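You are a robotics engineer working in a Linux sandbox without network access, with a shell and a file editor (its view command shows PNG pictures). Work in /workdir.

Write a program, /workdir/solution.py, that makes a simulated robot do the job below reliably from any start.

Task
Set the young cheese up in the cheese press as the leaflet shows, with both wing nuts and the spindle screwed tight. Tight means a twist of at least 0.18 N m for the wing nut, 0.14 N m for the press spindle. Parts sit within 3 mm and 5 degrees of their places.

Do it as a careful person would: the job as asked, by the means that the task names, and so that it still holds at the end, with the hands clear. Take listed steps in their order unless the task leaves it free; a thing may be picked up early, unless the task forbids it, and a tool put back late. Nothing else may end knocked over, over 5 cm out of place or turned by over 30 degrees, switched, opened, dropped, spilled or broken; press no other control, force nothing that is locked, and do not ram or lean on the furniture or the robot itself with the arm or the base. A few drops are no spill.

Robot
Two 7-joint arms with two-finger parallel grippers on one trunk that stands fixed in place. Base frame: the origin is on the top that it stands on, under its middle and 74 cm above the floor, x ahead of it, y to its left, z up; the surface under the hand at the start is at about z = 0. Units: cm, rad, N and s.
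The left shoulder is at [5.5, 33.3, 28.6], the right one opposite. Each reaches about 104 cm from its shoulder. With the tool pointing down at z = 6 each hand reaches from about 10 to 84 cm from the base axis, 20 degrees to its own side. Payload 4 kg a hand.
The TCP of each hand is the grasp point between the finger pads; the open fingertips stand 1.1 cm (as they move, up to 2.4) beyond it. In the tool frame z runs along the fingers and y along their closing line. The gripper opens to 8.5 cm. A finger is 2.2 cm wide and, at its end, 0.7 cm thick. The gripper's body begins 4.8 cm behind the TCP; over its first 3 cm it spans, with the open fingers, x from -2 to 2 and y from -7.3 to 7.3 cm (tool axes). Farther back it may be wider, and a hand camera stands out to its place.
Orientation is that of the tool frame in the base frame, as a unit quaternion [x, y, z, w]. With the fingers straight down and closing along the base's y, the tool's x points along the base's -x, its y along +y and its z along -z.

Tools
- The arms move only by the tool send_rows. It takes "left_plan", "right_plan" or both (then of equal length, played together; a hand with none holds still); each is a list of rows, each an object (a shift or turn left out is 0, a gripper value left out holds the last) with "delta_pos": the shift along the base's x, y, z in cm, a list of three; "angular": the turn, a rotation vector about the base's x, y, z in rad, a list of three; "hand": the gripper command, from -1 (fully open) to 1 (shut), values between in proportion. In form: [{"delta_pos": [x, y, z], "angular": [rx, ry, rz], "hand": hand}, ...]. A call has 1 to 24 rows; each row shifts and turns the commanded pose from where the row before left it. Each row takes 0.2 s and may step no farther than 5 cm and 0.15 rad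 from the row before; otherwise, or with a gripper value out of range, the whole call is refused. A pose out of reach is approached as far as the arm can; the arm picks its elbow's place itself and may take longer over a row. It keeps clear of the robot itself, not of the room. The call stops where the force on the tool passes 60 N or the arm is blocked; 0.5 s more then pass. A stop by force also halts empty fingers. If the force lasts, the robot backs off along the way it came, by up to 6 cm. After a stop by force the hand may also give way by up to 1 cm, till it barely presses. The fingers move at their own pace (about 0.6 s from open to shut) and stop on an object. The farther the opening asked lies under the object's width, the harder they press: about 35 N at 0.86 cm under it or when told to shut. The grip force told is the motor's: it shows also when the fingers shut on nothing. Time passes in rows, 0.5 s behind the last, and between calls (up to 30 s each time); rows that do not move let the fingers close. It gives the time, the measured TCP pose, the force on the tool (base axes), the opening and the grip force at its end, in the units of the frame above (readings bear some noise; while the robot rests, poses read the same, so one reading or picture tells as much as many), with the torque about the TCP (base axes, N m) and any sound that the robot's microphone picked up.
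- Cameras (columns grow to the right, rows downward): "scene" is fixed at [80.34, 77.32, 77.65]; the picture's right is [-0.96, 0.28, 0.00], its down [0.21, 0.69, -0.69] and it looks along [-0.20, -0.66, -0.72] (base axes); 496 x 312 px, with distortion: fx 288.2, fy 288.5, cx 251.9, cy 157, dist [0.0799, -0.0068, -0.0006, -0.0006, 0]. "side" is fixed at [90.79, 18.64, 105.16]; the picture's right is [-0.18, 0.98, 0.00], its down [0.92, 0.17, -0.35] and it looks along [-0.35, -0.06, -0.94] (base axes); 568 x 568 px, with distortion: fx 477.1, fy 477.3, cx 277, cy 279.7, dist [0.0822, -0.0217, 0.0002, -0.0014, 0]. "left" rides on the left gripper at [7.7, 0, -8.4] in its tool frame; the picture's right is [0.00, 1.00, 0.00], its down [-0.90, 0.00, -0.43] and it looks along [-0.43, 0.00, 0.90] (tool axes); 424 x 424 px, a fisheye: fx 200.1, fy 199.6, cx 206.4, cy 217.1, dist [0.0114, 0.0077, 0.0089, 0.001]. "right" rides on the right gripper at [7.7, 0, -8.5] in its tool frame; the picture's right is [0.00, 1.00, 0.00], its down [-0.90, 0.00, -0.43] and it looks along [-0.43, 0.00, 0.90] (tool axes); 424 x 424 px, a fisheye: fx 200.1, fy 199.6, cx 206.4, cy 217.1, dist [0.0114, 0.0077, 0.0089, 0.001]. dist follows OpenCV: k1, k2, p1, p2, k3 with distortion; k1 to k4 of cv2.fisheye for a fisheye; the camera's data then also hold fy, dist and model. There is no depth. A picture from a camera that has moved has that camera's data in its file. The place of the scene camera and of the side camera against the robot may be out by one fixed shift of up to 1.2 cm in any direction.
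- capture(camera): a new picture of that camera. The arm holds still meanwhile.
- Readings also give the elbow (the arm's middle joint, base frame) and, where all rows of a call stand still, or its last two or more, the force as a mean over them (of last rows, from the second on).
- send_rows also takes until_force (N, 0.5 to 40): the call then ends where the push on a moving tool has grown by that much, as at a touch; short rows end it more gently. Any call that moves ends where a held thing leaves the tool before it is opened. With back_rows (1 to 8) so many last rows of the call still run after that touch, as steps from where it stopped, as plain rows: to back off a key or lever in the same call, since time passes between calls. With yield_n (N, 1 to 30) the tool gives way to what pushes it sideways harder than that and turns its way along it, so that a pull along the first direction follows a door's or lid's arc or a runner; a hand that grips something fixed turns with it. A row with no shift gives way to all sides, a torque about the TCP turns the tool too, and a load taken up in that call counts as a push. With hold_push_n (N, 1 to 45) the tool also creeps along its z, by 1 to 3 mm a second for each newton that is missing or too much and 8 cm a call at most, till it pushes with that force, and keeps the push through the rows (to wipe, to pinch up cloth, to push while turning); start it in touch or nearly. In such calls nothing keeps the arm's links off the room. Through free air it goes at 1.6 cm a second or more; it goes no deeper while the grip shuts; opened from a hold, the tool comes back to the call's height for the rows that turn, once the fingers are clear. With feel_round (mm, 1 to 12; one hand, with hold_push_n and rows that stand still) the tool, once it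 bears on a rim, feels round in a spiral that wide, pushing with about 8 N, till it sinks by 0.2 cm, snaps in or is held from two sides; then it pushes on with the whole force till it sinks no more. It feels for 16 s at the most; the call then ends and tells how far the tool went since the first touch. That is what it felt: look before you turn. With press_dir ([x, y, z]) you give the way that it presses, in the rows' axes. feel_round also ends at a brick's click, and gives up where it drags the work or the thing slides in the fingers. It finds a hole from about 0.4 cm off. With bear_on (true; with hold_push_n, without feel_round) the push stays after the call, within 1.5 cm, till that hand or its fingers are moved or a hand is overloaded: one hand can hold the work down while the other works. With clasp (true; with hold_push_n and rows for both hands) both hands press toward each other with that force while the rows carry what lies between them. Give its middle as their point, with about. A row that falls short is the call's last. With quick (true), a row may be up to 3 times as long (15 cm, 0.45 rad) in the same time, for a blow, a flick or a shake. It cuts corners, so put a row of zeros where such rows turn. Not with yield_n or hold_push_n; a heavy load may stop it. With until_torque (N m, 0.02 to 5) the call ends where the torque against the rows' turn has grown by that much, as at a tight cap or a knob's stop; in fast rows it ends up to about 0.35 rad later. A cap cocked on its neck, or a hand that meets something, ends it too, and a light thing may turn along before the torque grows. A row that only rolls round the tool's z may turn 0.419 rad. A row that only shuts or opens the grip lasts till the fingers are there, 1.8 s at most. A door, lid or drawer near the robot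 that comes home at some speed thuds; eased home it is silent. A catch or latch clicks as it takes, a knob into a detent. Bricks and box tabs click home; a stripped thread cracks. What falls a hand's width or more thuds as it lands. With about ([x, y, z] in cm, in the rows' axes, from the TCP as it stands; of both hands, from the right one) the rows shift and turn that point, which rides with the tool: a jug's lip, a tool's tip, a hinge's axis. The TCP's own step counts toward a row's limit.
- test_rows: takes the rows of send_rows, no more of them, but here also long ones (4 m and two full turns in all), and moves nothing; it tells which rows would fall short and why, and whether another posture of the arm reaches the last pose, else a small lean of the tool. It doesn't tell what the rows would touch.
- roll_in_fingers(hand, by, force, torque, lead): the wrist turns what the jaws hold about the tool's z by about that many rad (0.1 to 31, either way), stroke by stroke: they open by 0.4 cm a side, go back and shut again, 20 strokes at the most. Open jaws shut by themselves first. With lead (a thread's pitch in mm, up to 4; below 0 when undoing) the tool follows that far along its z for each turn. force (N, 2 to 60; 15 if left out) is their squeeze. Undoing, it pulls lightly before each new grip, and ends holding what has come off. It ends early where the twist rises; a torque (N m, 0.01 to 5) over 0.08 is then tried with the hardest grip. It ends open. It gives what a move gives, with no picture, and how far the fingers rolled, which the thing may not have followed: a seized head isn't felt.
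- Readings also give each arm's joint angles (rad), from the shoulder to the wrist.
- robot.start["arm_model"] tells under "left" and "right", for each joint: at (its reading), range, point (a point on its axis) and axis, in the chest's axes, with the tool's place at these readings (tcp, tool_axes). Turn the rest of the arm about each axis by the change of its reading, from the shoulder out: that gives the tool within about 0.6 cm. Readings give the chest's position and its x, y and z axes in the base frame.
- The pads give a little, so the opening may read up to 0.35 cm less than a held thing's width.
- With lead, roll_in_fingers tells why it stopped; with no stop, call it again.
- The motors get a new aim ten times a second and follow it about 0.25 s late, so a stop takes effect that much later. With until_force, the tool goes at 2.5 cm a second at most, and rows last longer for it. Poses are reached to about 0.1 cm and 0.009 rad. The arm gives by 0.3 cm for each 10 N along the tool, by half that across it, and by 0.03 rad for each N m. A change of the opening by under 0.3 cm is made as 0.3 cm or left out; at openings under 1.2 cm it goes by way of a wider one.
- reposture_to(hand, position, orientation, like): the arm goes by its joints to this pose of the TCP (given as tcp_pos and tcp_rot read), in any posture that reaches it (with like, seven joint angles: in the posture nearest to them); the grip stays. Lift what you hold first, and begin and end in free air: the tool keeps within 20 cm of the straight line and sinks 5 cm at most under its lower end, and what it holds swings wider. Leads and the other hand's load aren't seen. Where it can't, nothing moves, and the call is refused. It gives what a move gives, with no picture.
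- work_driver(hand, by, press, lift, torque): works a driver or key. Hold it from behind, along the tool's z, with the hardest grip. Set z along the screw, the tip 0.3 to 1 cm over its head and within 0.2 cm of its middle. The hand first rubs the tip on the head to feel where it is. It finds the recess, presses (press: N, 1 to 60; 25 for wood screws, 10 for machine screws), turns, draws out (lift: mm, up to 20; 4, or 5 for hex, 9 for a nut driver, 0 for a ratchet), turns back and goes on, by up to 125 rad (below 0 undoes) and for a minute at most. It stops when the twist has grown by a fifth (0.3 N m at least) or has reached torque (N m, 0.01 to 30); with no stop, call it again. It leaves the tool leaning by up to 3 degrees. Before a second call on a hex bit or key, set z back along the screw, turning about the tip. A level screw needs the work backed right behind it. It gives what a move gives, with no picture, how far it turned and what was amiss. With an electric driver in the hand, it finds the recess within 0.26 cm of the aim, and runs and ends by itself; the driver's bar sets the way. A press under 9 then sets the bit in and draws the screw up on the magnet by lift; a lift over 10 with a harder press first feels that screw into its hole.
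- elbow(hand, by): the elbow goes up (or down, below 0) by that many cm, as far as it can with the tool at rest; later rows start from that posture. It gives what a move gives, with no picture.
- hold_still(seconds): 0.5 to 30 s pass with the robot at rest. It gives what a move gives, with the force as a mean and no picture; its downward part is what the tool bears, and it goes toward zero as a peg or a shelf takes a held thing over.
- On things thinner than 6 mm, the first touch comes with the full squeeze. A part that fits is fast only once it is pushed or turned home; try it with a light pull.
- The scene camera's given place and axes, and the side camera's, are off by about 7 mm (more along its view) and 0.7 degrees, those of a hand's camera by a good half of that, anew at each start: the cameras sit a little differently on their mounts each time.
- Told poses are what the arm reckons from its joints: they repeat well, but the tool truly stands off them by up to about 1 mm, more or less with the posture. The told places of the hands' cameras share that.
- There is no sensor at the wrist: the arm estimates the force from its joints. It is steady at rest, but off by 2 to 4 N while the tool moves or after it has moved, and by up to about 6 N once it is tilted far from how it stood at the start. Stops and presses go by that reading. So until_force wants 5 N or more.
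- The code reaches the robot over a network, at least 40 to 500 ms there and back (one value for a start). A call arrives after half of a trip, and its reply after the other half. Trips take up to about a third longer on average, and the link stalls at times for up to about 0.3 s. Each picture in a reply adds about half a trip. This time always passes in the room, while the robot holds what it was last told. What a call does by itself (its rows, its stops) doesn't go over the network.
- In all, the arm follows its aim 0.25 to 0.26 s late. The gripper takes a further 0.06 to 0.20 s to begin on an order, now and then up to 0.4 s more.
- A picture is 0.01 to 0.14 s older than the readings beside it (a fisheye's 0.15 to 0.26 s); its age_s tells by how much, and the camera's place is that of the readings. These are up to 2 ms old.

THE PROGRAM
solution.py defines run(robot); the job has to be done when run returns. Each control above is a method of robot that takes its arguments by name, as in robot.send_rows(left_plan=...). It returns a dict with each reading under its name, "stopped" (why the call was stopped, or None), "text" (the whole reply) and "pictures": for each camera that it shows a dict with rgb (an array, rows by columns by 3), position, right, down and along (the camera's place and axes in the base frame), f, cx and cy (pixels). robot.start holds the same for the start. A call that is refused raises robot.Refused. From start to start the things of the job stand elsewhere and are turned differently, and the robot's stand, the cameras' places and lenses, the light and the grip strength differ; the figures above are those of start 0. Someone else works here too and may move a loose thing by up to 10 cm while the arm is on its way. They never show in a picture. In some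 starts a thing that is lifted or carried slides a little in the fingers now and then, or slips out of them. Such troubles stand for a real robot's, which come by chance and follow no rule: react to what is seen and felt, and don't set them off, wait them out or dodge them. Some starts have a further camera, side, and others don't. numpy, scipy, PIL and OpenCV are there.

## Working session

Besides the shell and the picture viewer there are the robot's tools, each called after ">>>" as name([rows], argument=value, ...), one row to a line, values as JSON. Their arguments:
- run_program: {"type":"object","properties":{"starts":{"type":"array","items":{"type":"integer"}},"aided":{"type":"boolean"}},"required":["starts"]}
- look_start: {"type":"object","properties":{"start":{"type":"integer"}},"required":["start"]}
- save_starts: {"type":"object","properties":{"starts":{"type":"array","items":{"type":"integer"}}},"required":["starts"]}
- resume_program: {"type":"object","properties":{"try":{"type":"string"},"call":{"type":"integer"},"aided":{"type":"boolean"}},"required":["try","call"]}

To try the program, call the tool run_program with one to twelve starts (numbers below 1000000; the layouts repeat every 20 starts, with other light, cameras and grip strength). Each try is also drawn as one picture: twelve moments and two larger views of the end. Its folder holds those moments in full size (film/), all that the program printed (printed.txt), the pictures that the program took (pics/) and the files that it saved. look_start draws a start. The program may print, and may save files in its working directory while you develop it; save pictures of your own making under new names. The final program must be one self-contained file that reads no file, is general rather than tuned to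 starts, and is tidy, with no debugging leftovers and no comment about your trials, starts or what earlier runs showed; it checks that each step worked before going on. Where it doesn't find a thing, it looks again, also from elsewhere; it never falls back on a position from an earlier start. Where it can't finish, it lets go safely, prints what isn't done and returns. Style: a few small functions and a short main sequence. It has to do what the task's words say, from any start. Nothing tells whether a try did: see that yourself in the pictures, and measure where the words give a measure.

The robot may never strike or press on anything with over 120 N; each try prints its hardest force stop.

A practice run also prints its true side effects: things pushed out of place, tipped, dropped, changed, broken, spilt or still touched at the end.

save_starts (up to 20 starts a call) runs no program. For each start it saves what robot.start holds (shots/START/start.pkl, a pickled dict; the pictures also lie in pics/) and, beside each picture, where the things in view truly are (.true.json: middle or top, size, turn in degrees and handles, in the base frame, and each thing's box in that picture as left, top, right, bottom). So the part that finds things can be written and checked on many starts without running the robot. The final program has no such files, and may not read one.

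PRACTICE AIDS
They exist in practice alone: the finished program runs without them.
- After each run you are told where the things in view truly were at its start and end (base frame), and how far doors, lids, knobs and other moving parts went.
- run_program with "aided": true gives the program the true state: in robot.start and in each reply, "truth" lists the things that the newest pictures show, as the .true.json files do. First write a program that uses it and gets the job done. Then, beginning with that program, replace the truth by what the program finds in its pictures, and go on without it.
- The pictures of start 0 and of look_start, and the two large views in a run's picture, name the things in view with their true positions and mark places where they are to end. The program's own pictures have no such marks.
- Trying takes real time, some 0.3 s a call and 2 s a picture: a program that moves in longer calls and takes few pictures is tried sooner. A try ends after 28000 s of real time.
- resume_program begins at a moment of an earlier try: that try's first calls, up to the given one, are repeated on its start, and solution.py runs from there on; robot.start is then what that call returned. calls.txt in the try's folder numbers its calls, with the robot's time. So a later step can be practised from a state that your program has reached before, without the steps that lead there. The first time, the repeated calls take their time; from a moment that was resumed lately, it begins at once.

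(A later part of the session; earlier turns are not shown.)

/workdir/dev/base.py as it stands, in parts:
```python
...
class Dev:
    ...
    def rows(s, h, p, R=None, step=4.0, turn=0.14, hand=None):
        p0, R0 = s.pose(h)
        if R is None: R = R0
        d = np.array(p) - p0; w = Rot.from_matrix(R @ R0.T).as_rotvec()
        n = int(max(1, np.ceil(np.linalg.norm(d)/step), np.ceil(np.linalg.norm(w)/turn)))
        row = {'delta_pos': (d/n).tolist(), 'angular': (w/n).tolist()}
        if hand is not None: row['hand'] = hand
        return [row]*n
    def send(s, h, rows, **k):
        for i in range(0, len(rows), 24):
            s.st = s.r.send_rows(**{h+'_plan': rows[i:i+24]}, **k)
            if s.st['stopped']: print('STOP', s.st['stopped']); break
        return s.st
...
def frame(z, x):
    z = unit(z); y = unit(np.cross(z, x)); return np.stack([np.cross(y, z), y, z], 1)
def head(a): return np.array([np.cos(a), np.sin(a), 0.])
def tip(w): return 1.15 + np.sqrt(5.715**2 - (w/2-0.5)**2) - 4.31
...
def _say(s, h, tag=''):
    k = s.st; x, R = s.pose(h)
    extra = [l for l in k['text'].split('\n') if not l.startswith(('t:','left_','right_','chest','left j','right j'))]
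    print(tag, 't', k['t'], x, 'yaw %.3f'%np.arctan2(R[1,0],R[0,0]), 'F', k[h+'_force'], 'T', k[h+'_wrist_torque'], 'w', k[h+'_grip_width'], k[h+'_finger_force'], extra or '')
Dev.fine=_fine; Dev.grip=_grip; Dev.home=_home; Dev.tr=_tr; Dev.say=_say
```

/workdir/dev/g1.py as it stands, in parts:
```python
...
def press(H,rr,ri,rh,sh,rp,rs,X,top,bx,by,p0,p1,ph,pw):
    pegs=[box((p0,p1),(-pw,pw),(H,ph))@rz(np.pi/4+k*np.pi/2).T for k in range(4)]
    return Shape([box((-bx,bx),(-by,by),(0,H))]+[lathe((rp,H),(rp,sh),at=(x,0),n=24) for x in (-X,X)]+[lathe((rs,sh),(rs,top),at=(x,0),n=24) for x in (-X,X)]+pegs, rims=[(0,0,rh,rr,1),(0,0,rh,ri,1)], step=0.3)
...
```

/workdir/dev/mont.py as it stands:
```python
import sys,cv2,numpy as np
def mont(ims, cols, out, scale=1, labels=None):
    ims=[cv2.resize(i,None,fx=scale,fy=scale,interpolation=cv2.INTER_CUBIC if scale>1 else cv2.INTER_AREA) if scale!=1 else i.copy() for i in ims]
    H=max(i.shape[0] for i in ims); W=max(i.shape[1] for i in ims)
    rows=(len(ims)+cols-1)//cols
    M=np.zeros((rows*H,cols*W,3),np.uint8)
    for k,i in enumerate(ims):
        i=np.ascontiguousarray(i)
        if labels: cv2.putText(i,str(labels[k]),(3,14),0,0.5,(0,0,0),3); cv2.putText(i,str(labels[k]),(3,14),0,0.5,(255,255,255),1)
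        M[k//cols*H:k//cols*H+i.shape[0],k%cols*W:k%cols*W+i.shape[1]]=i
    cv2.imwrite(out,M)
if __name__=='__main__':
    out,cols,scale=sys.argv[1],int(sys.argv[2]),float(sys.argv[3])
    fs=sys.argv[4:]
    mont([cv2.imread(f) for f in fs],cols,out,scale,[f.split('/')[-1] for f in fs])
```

>>> resume_program(try="runs/008_start0", call=164, aided=true)

```text
start 0: the program ran to its end; ended at 277 s after 35 calls; force stops 0; side effects: press nut is still touched; picture: runs/009_start0/film.png
truly, at the start (base frame, cm): cheese press middle [44.3, 12.9, 7.5], turned -97.0 degrees; draining disc middle [60.3, -13.8, 2.0], turned 86.0 degrees; cheese mould middle [69.7, -11.5, 3.3], turned -109.0 degrees; young cheese middle [48.6, -9.5, 3.0], turned -32.0 degrees; wooden follower middle [40.5, -23.0, 2.8], turned 67.0 degrees; crossbar middle [61.4, 37.6, 1.6], turned -86.0 degrees; press spindle middle [47.5, 46.1, 3.3], turned -72.0 degrees; wing nut middle [52.9, 29.5, 1.9], turned 43.0 degrees; wing nut middle [58.3, 52.0, 1.9], turned -108.0 degrees; mould parts board middle [52.4, -19.3, 0.8], turned 86.0 degrees; spindle parts board middle [52.1, 39.6, 1.9], turned 87.0 degrees; cheese press leaflet middle [24.8, 7.6, 13.3], turned 92.0 degrees
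truly, at the end (base frame, cm): cheese press middle [44.3, 12.9, 7.5], turned -97.0 degrees; draining disc middle [44.2, 12.9, 2.2], turned 119.0 degrees; cheese mould middle [44.3, 12.9, 5.4], turned -71.0 degrees; wooden follower middle [44.3, 12.8, 8.9], turned 106.0 degrees; crossbar middle [44.3, 13.0, 13.0], turned -96.0 degrees; press spindle middle [46.5, 45.8, 3.1], turned -162.0 degrees; wing nut middle [45.1, 19.9, 15.5], turned -73.0 degrees; wing nut middle [58.3, 52.0, 1.9], turned -108.0 degrees; cheese press leaflet middle [24.8, 7.6, 13.3], turned 92.0 degrees; spindle parts board middle [52.1, 39.6, 1.9], turned 87.0 degrees; mould parts board middle [52.4, -19.3, 0.8], turned 86.0 degrees
grip 4 -> 4.03 0.0 [-0.3, 0.5, 0.8] 238.2
grip 0 -> 1.81 34.6 [-0.5, -0.1, 0.8] 242.9
  TRUTH wing nut [45.1, 19.9, 16.4] 131.0 1 [15.4, 17.5]
  TRUTH wing nut [58.3, 52.0, 1.9] -108.0 0 [0.8, 2.9]
[0.648, 0.4, 0.449, 1.822, -0.209, 0.967, -2.41]
STOP stopped in row 8 (left hand): the force on the tool changed by as much as was asked; the commanded pose now lies on the row's line, as far along as the tool got
down t 257.8 [45.1  19.86 17.46] yaw 2.301 F [-0.4, 1.0, 2.0] T [0.0, -0.09, -0.01] w 1.81 34.8 ["stopped in row 8 (left hand): the force on the tool changed by as much as was asked; the commanded pose now lies on the row's line, as far along as the tool got"]
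  TRUTH wing nut [45.1, 19.9, 15.6] 131.0 0 [14.5, 16.7]
  TRUTH wing nut [58.3, 52.0, 1.9] -108.0 0 [0.8, 2.9]
0.0 t 261.3 [45.07 19.85 17.45] yaw 1.514 F [-1.1, 0.7, 4.5] T [0.09, -0.21, 0.06] w 1.81 34.3 
0.1 t 263.2 [45.05 19.86 17.43] yaw 0.730 F [0.1, 0.6, 4.0] T [-0.16, 0.11, 0.07] w 1.81 34.8 
0.2 t 265.2 [45.04 19.9  17.43] yaw -0.058 F [-2.2, 1.1, 5.2] T [0.11, -0.11, 0.09] w 1.81 35.1 
0.3 t 267.2 [45.06 19.91 17.41] yaw -0.838 F [-1.6, 3.4, 3.2] T [0.03, -0.24, 0.0] w 1.81 34.7 
  TRUTH cheese press [44.3, 12.9, 7.5] -97.0 0 [0.0, 15.0]
  TRUTH wing nut [45.1, 19.9, 15.5] -48.0 0 [14.5, 16.6]
  TRUTH wing nut [58.3, 52.0, 1.9] -108.0 0 [0.8, 2.9]
grip 4.8 -> 4.81 0.1 [-0.6, 1.0, 1.3] 269.4
grip 0 -> 1.81 34.9 [1.6, 1.2, -0.4] 274.2
1.0 t 275.9 [45.07 19.81 17.38] yaw 1.865 F [-0.5, 0.6, 1.3] T [0.09, -0.28, -0.02] w 1.81 34.3 ['stopped in row 4 (left hand): the torque grew by the amount asked; the commanded pose is now the measured one']
  TRUTH cheese press [44.3, 12.9, 7.5] -97.0 0 [0.0, 15.0]
  TRUTH wing nut [45.1, 19.9, 15.5] -73.0 0 [14.5, 16.6]
  TRUTH wing nut [58.3, 52.0, 1.9] -108.0 0 [0.8, 2.9]
```

```bash
cd /workdir; tail -1 runs/009_start0/calls.txt; cat > dev/e7.py <<'EOF'
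def run(robot):
    d = Dev(robot); d.st = robot.hold_still(seconds=0.5); h='left'
    def nut():
        r = robot.capture(camera='side')
        print('   ', [(t['centre'],t['yaw']) for t in r['truth'] if t['name'] in ('wing nut','cheese press') and t['centre'][2]>5])
    d.st = robot.send_rows(left_plan=[{'angular':[0,0,-np.pi/8]}]*7, hold_push_n=4); d.say(h)
    for k in range(14):
        d.send(h,[{'hand':-0.15},{}]+[{'angular':[0,0,np.pi/8]}]*8+[{},{'hand':1},{},{},{}]); t0=d.st['left_wrist_torque'][2]
        d.st = robot.send_rows(left_plan=[{'angular':[0,0,-np.pi/16]}]*16, hold_push_n=4, until_torque=0.3); d.say(h,'%d (%.2f)'%(k,t0))
        if k%4==0 or d.st['stopped']: nut()
        if d.st['stopped']: break
    d.st = robot.hold_still(seconds=0.5); d.say(h)
    for k in range(6):
        d.send(h,[{'angular':[0,0,-0.02]}]*2); d.say(h)
    nut()
EOF
sed -i "s/extra or '')/[e[-60:] for e in extra] or '')/" dev/base.py
cat dev/base.py dev/kin.py dev/e7.py > solution.py
```

```text
199 276.6 s capture
```

>>> resume_program(try="runs/009_start0", call=198, aided=true)

```text
start 0: the program ran to its end; ended at 326 s after 18 calls; force stops 0; side effects: press bar is still touched; picture: runs/010_start0/film.png
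truly, at the start (base frame, cm): cheese press middle [44.3, 12.9, 7.5], turned -97.0 degrees; draining disc middle [60.3, -13.8, 2.0], turned 86.0 degrees; cheese mould middle [69.7, -11.5, 3.3], turned -109.0 degrees; young cheese middle [48.6, -9.5, 3.0], turned -32.0 degrees; wooden follower middle [40.5, -23.0, 2.8], turned 67.0 degrees; crossbar middle [61.4, 37.6, 1.6], turned -86.0 degrees; press spindle middle [47.5, 46.1, 3.3], turned -72.0 degrees; wing nut middle [52.9, 29.5, 1.9], turned 43.0 degrees; wing nut middle [58.3, 52.0, 1.9], turned -108.0 degrees; mould parts board middle [52.4, -19.3, 0.8], turned 86.0 degrees; spindle parts board middle [52.1, 39.6, 1.9], turned 87.0 degrees; cheese press leaflet middle [24.8, 7.6, 13.3], turned 92.0 degrees
truly, at the end (base frame, cm): cheese press middle [46.2, 12.0, 7.5], turned -110.0 degrees; draining disc middle [46.1, 12.0, 2.2], turned 106.0 degrees; cheese mould middle [46.3, 12.0, 5.4], turned -84.0 degrees; wooden follower middle [46.2, 11.9, 8.9], turned 93.0 degrees; crossbar middle [46.1, 11.9, 13.0], turned -110.0 degrees; press spindle middle [46.5, 45.8, 3.1], turned -162.0 degrees; wing nut middle [52.6, 23.7, 0.8], turned 6.0 degrees; wing nut middle [58.3, 52.0, 1.9], turned -108.0 degrees; spindle parts board middle [52.1, 39.6, 1.9], turned 87.0 degrees; mould parts board middle [52.4, -19.3, 0.8], turned 86.0 degrees; cheese press leaflet middle [24.8, 7.6, 13.3], turned 92.0 degrees
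 t 283.8 [49.73 25.28 11.51] yaw -1.793 F [-0.1, 0.7, 0.2] T [-0.04, -0.05, -0.03] w 0.0 26.2 
0 (0.05) t 295.3 [49.71 25.24  9.57] yaw -1.793 F [0.6, 0.2, 0.6] T [0.05, 0.05, 0.1] w 0.0 25.5 
    [([44.3, 12.9, 7.5], -97.0)]
1 (-0.06) t 307.8 [49.69 25.3   7.65] yaw -1.791 F [-0.5, -0.1, 0.0] T [0.02, -0.18, 0.06] w 0.0 26.4 
2 (0.00) t 316.9 [50.13 25.61  6.92] yaw 0.100 F [-1.3, 0.7, -0.3] T [-0.01, -0.2, 0.0] w 0.0 26.7 ['the amount asked; the commanded pose is now the measured one']
    [([46.2, 12.0, 7.5], -110.0)]
 t 318.7 [50.14 25.6   6.93] yaw 0.098 F [-0.8, 0.3, -0.1] T [0.01, -0.14, 0.05] w 0.0 26.5 
 t 319.9 [50.18 25.63  6.92] yaw 0.056 F [0.1, 1.6, -0.7] T [-0.09, -0.16, 0.04] w 0.0 26.8 
 t 321.2 [50.24 25.65  6.95] yaw 0.024 F [3.1, 2.2, 1.2] T [-0.14, 0.12, 0.1] w 0.0 26.8 
 t 322.4 [50.33 25.71  6.93] yaw -0.012 F [4.2, 2.1, 0.8] T [-0.09, 0.1, 0.29] w 0.0 26.8 
 t 323.5 [50.37 25.82  7.03] yaw -0.050 F [5.1, 2.1, -0.6] T [0.0, 0.01, 0.37] w 0.0 26.6 
 t 324.7 [50.19 25.78  6.99] yaw -0.096 F [2.8, 2.8, 1.4] T [-0.11, 0.13, 0.12] w 0.0 26.4 
 t 325.9 [50.15 25.76  6.99] yaw -0.140 F [2.2, 4.2, -0.5] T [-0.18, 0.04, 0.09] w 0.0 26.9 
    [([46.2, 12.0, 7.5], -110.0)]
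```

```bash
cd /workdir; ls runs/010_start0/film; tail -22 runs/010_start0/calls.txt | head -8; cat runs/010_start0/printed.txt | head -3; tail -12 runs/009_start0/calls.txt
```

```text
00_225s.png
01_237s.png
02_237s.png
03_250s.png
04_264s.png
05_264s.png
06_279s.png
07_279s.png
08_295s.png
09_314s.png
10_314s.png
11_326s.png
195 272.6 s send_rows
196 274.4 s send_rows
197 277.0 s send_rows
198 277.3 s capture
199 278.8 s hold_still
200 283.8 s send_rows
201 289.8 s send_rows
202 295.3 s send_rows
 t 283.8 [49.73 25.28 11.51] yaw -1.793 F [-0.1, 0.7, 0.2] T [-0.04, -0.05, -0.03] w 0.0 26.2 
0 (0.05) t 295.3 [49.71 25.24  9.57] yaw -1.793 F [0.6, 0.2, 0.6] T [0.05, 0.05, 0.1] w 0.0 25.5 
    [([44.3, 12.9, 7.5], -97.0)]
188 258.6 s capture
189 261.3 s send_rows
190 263.2 s send_rows
191 265.2 s send_rows
192 267.2 s send_rows
193 267.5 s capture
194 269.4 s send_rows
195 272.5 s send_rows
196 274.2 s send_rows
197 275.9 s send_rows
198 276.2 s capture
199 276.6 s capture
```

View /workdir/runs/010_start0/film.png

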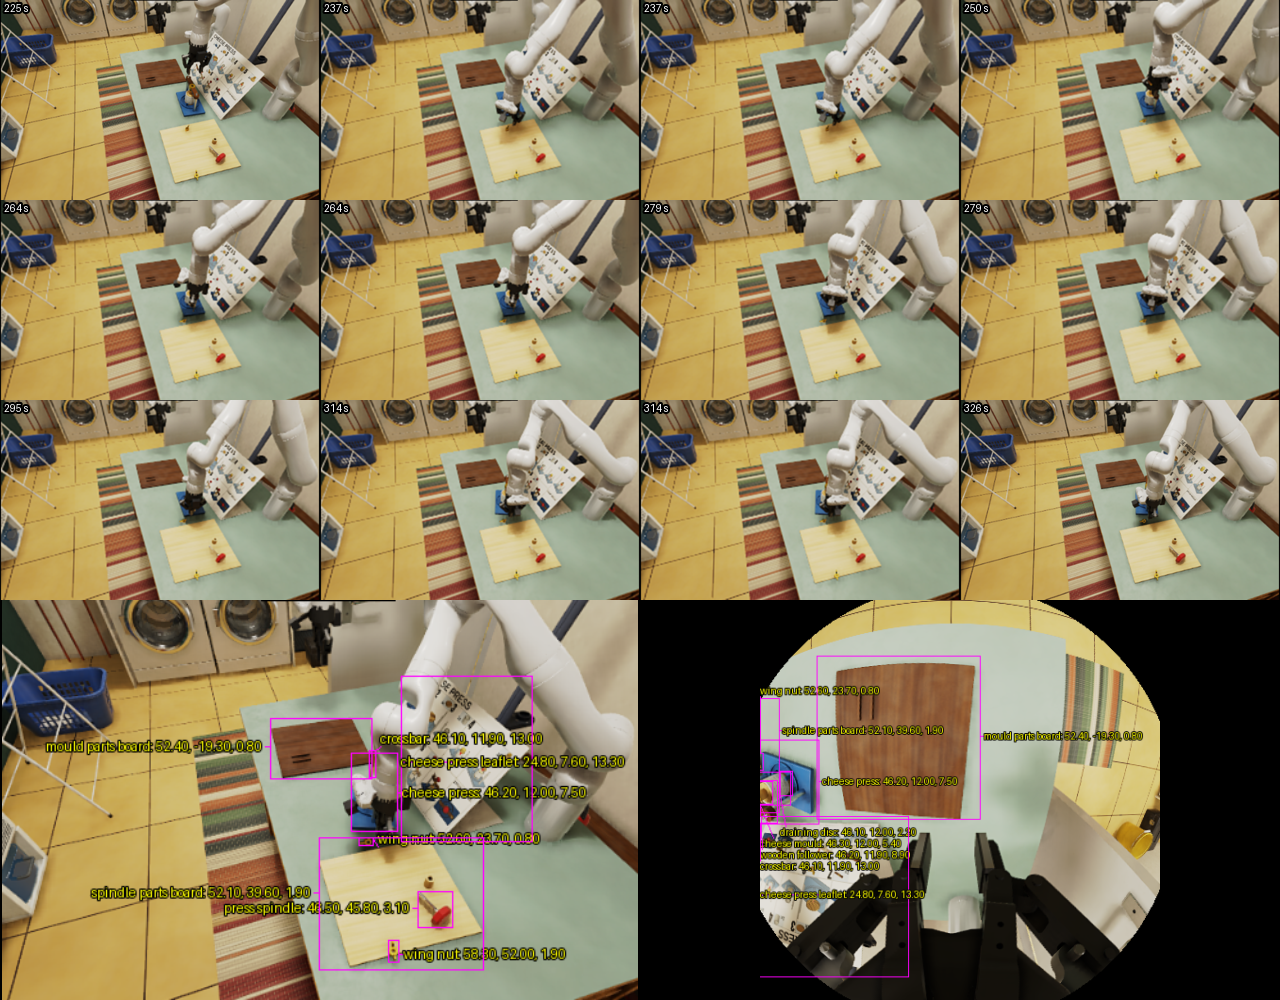

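```bash
cd /workdir; ls runs/009_start0/film; python3 -c "
import sys,glob; sys.path.insert(0,'dev')
from mont import *
fs=sorted(glob.glob('runs/009_start0/film/*'))[7::2]+['runs/010_start0/film/'+f for f in ('04_264s.png','06_279s.png','08_295s.png')]
ims=[cv2.imread(f) for f in fs]; print(ims[0].shape)
H,W=ims[0].shape[:2]
mont([i[:int(H*.8),int(W*.45):int(W*.9)] for i in ims],6,'tmp/a.png',1.3,[f[5:8]+f[-9:] for f in fs])
"; diff <(cut -d' ' -f1,2,4 runs/009_start0/calls.txt) <(cut -d' ' -f1,2,4 runs/010_start0/calls.txt) | head -20; ls runs/010_start0/pics | head
```

```text
00_0s.png
01_22s.png
02_41s.png
03_63s.png
04_79s.png
05_98s.png
06_116s.png
07_138s.png
08_166s.png
09_206s.png
10_245s.png
11_277s.png
(400, 640, 3)
178,199c178,216
< 178 249.2 send_rows
< 179 250.1 send_rows
< 180 251.2 send_rows
< 181 252.6 send_rows
< 182 253.6 send_rows
< 183 254.6 send_rows
< 184 254.9 capture
< 185 255.3 capture
< 186 257.8 send_rows
< 187 258.2 capture
< 188 258.6 capture
< 189 261.3 send_rows
< 190 263.2 send_rows
< 191 265.2 send_rows
< 192 267.2 send_rows
< 193 267.5 capture
< 194 269.4 send_rows
< 195 272.5 send_rows
< 196 274.2 send_rows
234_side.json
234_side.png
241_side.json
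241_side.png
247_side.json
247_side.png
255_side.json
255_side.png
```

View /workdir/tmp/a.png

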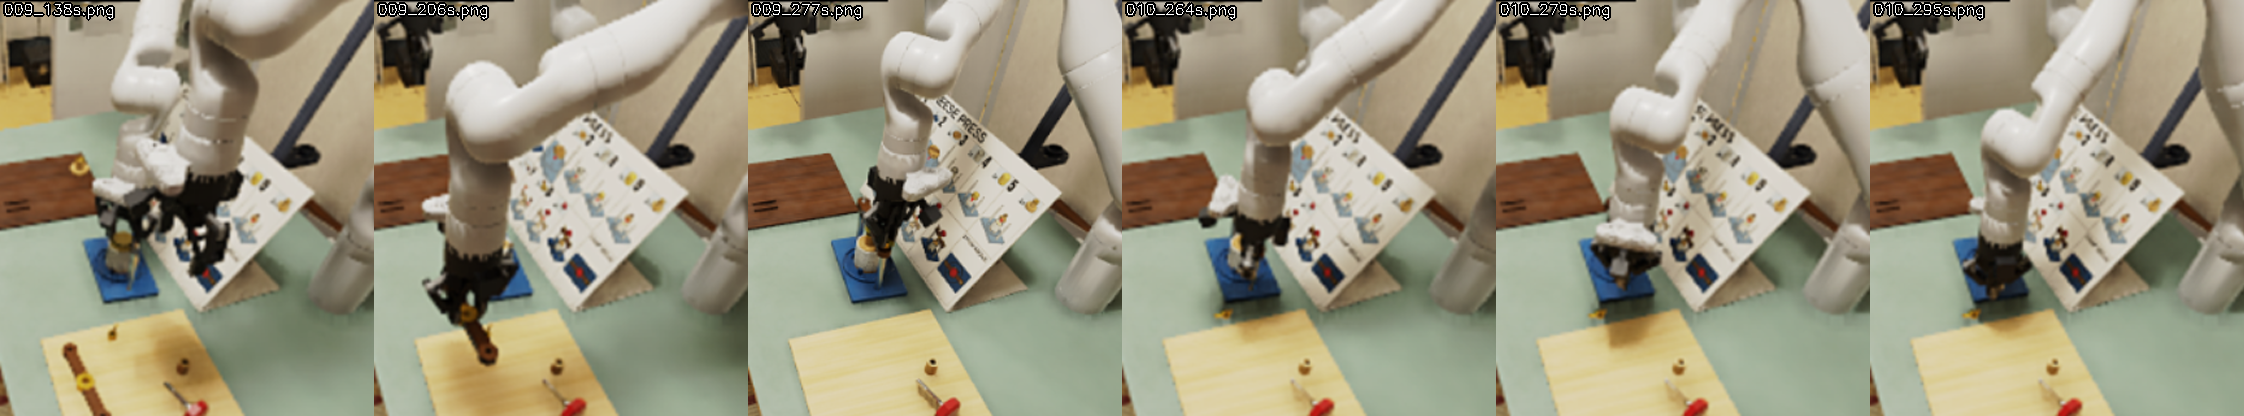

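```bash
cd /workdir
cat > dev/e6.py <<'EOF'
def run(robot):
    d = Dev(robot); d.st = robot.hold_still(seconds=0.5)
    P = np.array([44.3,12.87,0]); a = np.radians(-96.5); h='left'
    S = P - 7*head(a)
    def nut():
        r = robot.capture(camera='side')
        print('   ', [(t['centre'],t['yaw']) for t in r['truth'] if t['name'] in ('wing nut','cheese press') and t['centre'][2]>5])
    n = np.array([52.9,29.46,0.8]); R = frame(-Z, head(np.radians(43))); off = 0.3+tip(1.8)
    d.fine(h, np.r_[n[:2],24], R); d.fine(h, n+Z*8, R); d.grip(h, 4); d.fine(h, n+Z*off, R); d.grip(h, 0); d.fine(h, n+Z*22)
    R = frame(-Z, head(1.9))
    d.fine(h, S+Z*22, R); d.fine(h, S+Z*(15.4+off), R)
    if d.st['left_grip_width']<1: return
    d.send(h, d.rows(h, S+Z*(13.6+off), R, step=0.15), until_force=6); d.say(h,'down')
    for k in range(16):
        if k: d.send(h,[{'hand':-0.15},{}]+[{'angular':[0,0,np.pi/8]}]*8+[{},{'hand':1},{},{},{}])
        t0=d.st['left_wrist_torque'][2]
        d.st = robot.send_rows(left_plan=[{'angular':[0,0,-np.pi/16]}]*16, hold_push_n=4, until_torque=0.3); d.say(h,'%d (%.2f)'%(k,t0))
        if k%4==0 or d.st['stopped']: nut()
        if d.st['stopped']: break
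    d.st = robot.hold_still(seconds=0.5); d.say(h)
    for k in range(5):
        d.send(h,[{'angular':[0,0,-0.02]}]*2); d.say(h)
    nut()
EOF
cat dev/base.py dev/kin.py dev/e6.py > solution.py
```

```text
(no output)
```

>>> resume_program(try="runs/008_start0", call=164, aided=true)

```text
start 0: the program ran to its end; ended at 428 s after 55 calls; force stops 0; side effects: press nut is still touched; picture: runs/011_start0/film.png
truly, at the start (base frame, cm): cheese press middle [44.3, 12.9, 7.5], turned -97.0 degrees; draining disc middle [60.3, -13.8, 2.0], turned 86.0 degrees; cheese mould middle [69.7, -11.5, 3.3], turned -109.0 degrees; young cheese middle [48.6, -9.5, 3.0], turned -32.0 degrees; wooden follower middle [40.5, -23.0, 2.8], turned 67.0 degrees; crossbar middle [61.4, 37.6, 1.6], turned -86.0 degrees; press spindle middle [47.5, 46.1, 3.3], turned -72.0 degrees; wing nut middle [52.9, 29.5, 1.9], turned 43.0 degrees; wing nut middle [58.3, 52.0, 1.9], turned -108.0 degrees; mould parts board middle [52.4, -19.3, 0.8], turned 86.0 degrees; spindle parts board middle [52.1, 39.6, 1.9], turned 87.0 degrees; cheese press leaflet middle [24.8, 7.6, 13.3], turned 92.0 degrees
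truly, at the end (base frame, cm): cheese press middle [44.3, 12.9, 7.5], turned -97.0 degrees; draining disc middle [44.2, 12.9, 2.2], turned 119.0 degrees; cheese mould middle [44.3, 12.9, 5.4], turned -71.0 degrees; wooden follower middle [44.3, 12.8, 8.9], turned 106.0 degrees; crossbar middle [44.3, 13.0, 13.0], turned -97.0 degrees; press spindle middle [46.5, 45.8, 3.1], turned -162.0 degrees; wing nut middle [45.1, 19.9, 14.8], turned 79.0 degrees; wing nut middle [58.3, 52.0, 1.9], turned -108.0 degrees; cheese press leaflet middle [24.8, 7.6, 13.3], turned 92.0 degrees; spindle parts board middle [52.1, 39.6, 1.9], turned 87.0 degrees; mould parts board middle [52.4, -19.3, 0.8], turned 86.0 degrees
mmanded pose now lies on the row's line, as far along as the tool got
down t 256.2 [45.1  19.84 17.4 ] yaw 1.897 F [-0.2, 0.8, 2.1] T [-0.08, -0.15, 0.06] w 1.81 34.9 ["ose now lies on the row's line, as far along as the tool got"]
0 (0.06) t 261.7 [45.08 19.92 17.32] yaw -1.244 F [-2.2, 2.7, 3.3] T [0.04, -0.07, 0.0] w 1.81 35.4 
    [([44.3, 12.9, 7.5], -97.0), ([45.1, 19.9, 15.5], -71.0)]
1 (-0.06) t 273.2 [45.05 19.97 17.16] yaw -1.245 F [-1.1, 1.3, 4.0] T [0.25, 0.08, 0.18] w 1.81 34.9 
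2 (-0.05) t 285.6 [45.07 19.97 17.  ] yaw -1.244 F [-2.6, 2.6, 4.4] T [0.17, -0.11, -0.09] w 1.81 34.9 
3 (0.04) t 297.7 [45.08 19.91 16.84] yaw -1.244 F [-2.6, 2.9, 3.6] T [0.01, 0.04, -0.02] w 1.81 35.0 
4 (-0.10) t 311.6 [45.08 19.99 16.7 ] yaw -1.240 F [-2.7, 3.0, 4.1] T [0.22, -0.2, -0.05] w 1.81 34.5 
    [([44.3, 12.9, 7.5], -97.0), ([45.1, 19.9, 15.3], -70.0)]
5 (0.02) t 323.9 [45.08 19.92 16.45] yaw -1.244 F [-2.7, 3.6, 4.3] T [0.1, -0.05, -0.06] w 1.81 35.0 
6 (0.00) t 335.7 [45.09 19.95 16.21] yaw -1.244 F [-3.2, 4.4, 3.3] T [0.01, -0.2, 0.0] w 1.81 34.5 
7 (-0.03) t 351.2 [45.11 19.95 16.19] yaw -1.240 F [-3.7, 3.0, 3.0] T [0.02, -0.18, 0.04] w 1.81 35.5 
8 (-0.17) t 368.1 [45.14 19.81 16.23] yaw -1.244 F [-1.9, 1.2, 6.0] T [-0.14, -0.15, -0.01] w 1.66 35.1 
    [([44.3, 12.9, 7.5], -97.0), ([45.1, 19.9, 15.0], -49.0)]
9 (-0.11) t 383.4 [45.08 19.98 16.21] yaw -1.240 F [-4.0, 1.2, 5.4] T [0.22, -0.25, 0.0] w 1.66 35.0 
10 (-0.11) t 398.3 [45.08 19.99 16.21] yaw -1.240 F [-2.9, 2.1, 2.9] T [0.12, -0.19, -0.01] w 1.66 34.9 
11 (0.03) t 410.1 [45.08 19.96 16.21] yaw -1.243 F [-3.3, 3.6, 4.0] T [0.02, -0.22, 0.01] w 1.66 35.0 
12 (0.00) t 419.1 [45.07 19.88 16.22] yaw 0.990 F [-0.4, -0.5, -0.2] T [0.11, -0.14, 0.11] w 1.7 35.2 ['the amount asked; the commanded pose is now the measured one']
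    [([44.3, 12.9, 7.5], -97.0), ([45.1, 19.9, 14.8], 85.0)]
 t 420.9 [45.07 19.88 16.22] yaw 0.993 F [-0.7, -1.1, -0.4] T [0.02, -0.26, 0.27] w 1.7 34.7 
 t 422.1 [45.08 19.89 16.21] yaw 0.962 F [-0.8, -0.8, 0.9] T [0.1, -0.23, 0.51] w 1.7 34.6 
 t 423.3 [45.08 19.9  16.21] yaw 0.929 F [-0.9, -0.6, 0.4] T [0.13, -0.23, 0.61] w 1.78 35.0 
 t 424.5 [45.08 19.89 16.21] yaw 0.892 F [-1.4, -1.4, -0.1] T [0.16, -0.24, 0.75] w 1.78 35.4 
 t 425.8 [45.08 19.89 16.21] yaw 0.849 F [0.3, -0.8, 1.2] T [-0.2, -0.02, 0.65] w 1.81 34.6 
 t 427.0 [45.08 19.9  16.21] yaw 0.815 F [-0.5, -0.9, 0.3] T [0.04, -0.14, 0.8] w 1.81 34.1 
    [([44.3, 12.9, 7.5], -97.0), ([45.1, 19.9, 14.8], 79.0)]
```

```bash
cd /workdir
cat > dev/motion.py <<'EOF'
import numpy as np, cv2, pickle
from scipy.spatial.transform import Rotation
X, Y, Z = np.eye(3)
def turn(v): return cv2.Rodrigues(np.asarray(v, float))[0]
def rotvec(R): return Rotation.from_matrix(R).as_rotvec()
def unit(v): return v / (np.linalg.norm(v) + 1e-12)
def wrap(a, period=2*np.pi): return (a + period/2) % period - period/2
def heading(v): return np.arctan2(v[1], v[0])
def swing(a, b):
    return unit(np.cross(a, b)) * np.arctan2(np.linalg.norm(np.cross(a, b)), a @ b)
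def down(yaw): return turn(yaw*Z) @ np.diag([1., -1, -1])
class Hand:
    def __init__(self, robot, side):
        self.robot, self.side = robot, side
        self.out = 1 if side == 'left' else -1
        self.note(robot.start)
    def note(self, reply):
        self.reply = reply
        self.p = np.array(reply[self.side + '_tcp_pos'])
        self.R = Rotation.from_quat(reply[self.side + '_tcp_rot']).as_matrix()
        self.width = reply[self.side + '_grip_width']
    def ahead(self, p): return heading(p - [6, 33*self.out, 0])
    def send(self, rows, **options):
        for i in range(0, len(rows), 24):
            self.note(self.robot.send_rows(**{self.side + '_plan': rows[i:i+24]}, **options))
            if self.reply['stopped']: print('STOP', self.reply['stopped']); break
        return self.reply['stopped']
    def split(self, p, R):
        lean = swing(-Z, R[:, 2])
        return np.r_[p, lean, self.ahead(p) + wrap(heading(turn(-lean) @ R[:, 0]) - self.ahead(p))]
    def path(self, p, R, step=4.5):
        a, b = self.split(self.p, self.R), self.split(p, R)
        d = b - a
        n = int(1.5*max(np.linalg.norm(d[:3])/step, (np.linalg.norm(d[3:6]) + abs(d[6]))/0.145)) + 1
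        s = np.linspace(0, 1, n + 1)
        way = [(q[:3], turn(q[3:6]) @ down(q[6])) for q in a + np.outer(s*s*(3 - 2*s), d)]
        return [{'delta_pos': (p1 - p0).tolist(), 'angular': rotvec(R1 @ R0.T).tolist()} for (p0, R0), (p1, R1) in zip(way, way[1:])]
    def move(self, p, R=None, step=4.5):
        p = np.asarray(p, float); R = self.R if R is None else R
        self.send(self.path(p, R, step) + [{}])
        e = np.linalg.norm(self.p - p)
        if e > 0.4: print('short', self.side, p.round(1), e.round(2))
    def home(self):
        self.move([self.p[0], self.p[1], max(self.p[2], 30)])
        self.note(self.robot.reposture_to(hand=self.side, position=[46, 33*self.out, 30], orientation=[1, 0, 0, 0], like=[0, .25, 0, 1.6, 0, 1.29, 0]))
EOF
cat > dev/e8.py <<'EOF'
def run(robot):
    hands = [Hand(robot, s) for s in ('left', 'right')]; log = []
    def shot(h, tag):
        r = robot.capture(camera=h.side); p = r['pictures'][h.side]
        log.append(dict(tag=tag, side=h.side, pic=p, p=h.p, R=h.R, width=h.width, truth=r['truth']))
    T = robot.start['truth']
    P = np.array([t['centre'] for t in T if t['name']=='cheese press'][0])*[1,1,0]
    for h in hands: h.home()
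    for h in hands:
        for y in (40, 20):
            h.move([45, y*h.out, 24], down(0)); shot(h, 'survey')
        for a, z, r in ((1.4, 26, 0), (0, 28, -5), (-1.4, 26, 0), (-0.7, 18.5, -2), (0.7, 18.5, -2)):
            R = down(h.ahead(P)+a)
            h.move(P+Z*z+r*R[:,0], R); shot(h, 'cal')
        h.move(h.p+Z*4)
        for t in T:
            if t['name'] in (('crossbar','wing nut','press spindle') if h.out>0 else ('draining disc','cheese mould','young cheese','wooden follower')):
                c = np.array(t['centre'])*[1,1,0]; R = down(h.ahead(c))
                z = 18 if np.linalg.norm(c-P) < 19 else 11
                h.move(c+Z*20-7*R[:,0], R); h.move(c+Z*z-7*R[:,0], R); shot(h, t['name'])
                h.move(c+Z*z+R[:,0], R); shot(h, t['name']); h.move(c+Z*20)
        h.move([46, 33*h.out, 30], down(0))
    pickle.dump(dict(log=log, truth=T, start={k:v for k,v in robot.start.items()}), open('log.pkl','wb'))
EOF
cat dev/motion.py dev/e8.py > solution.py
```

```text
(no output)
```

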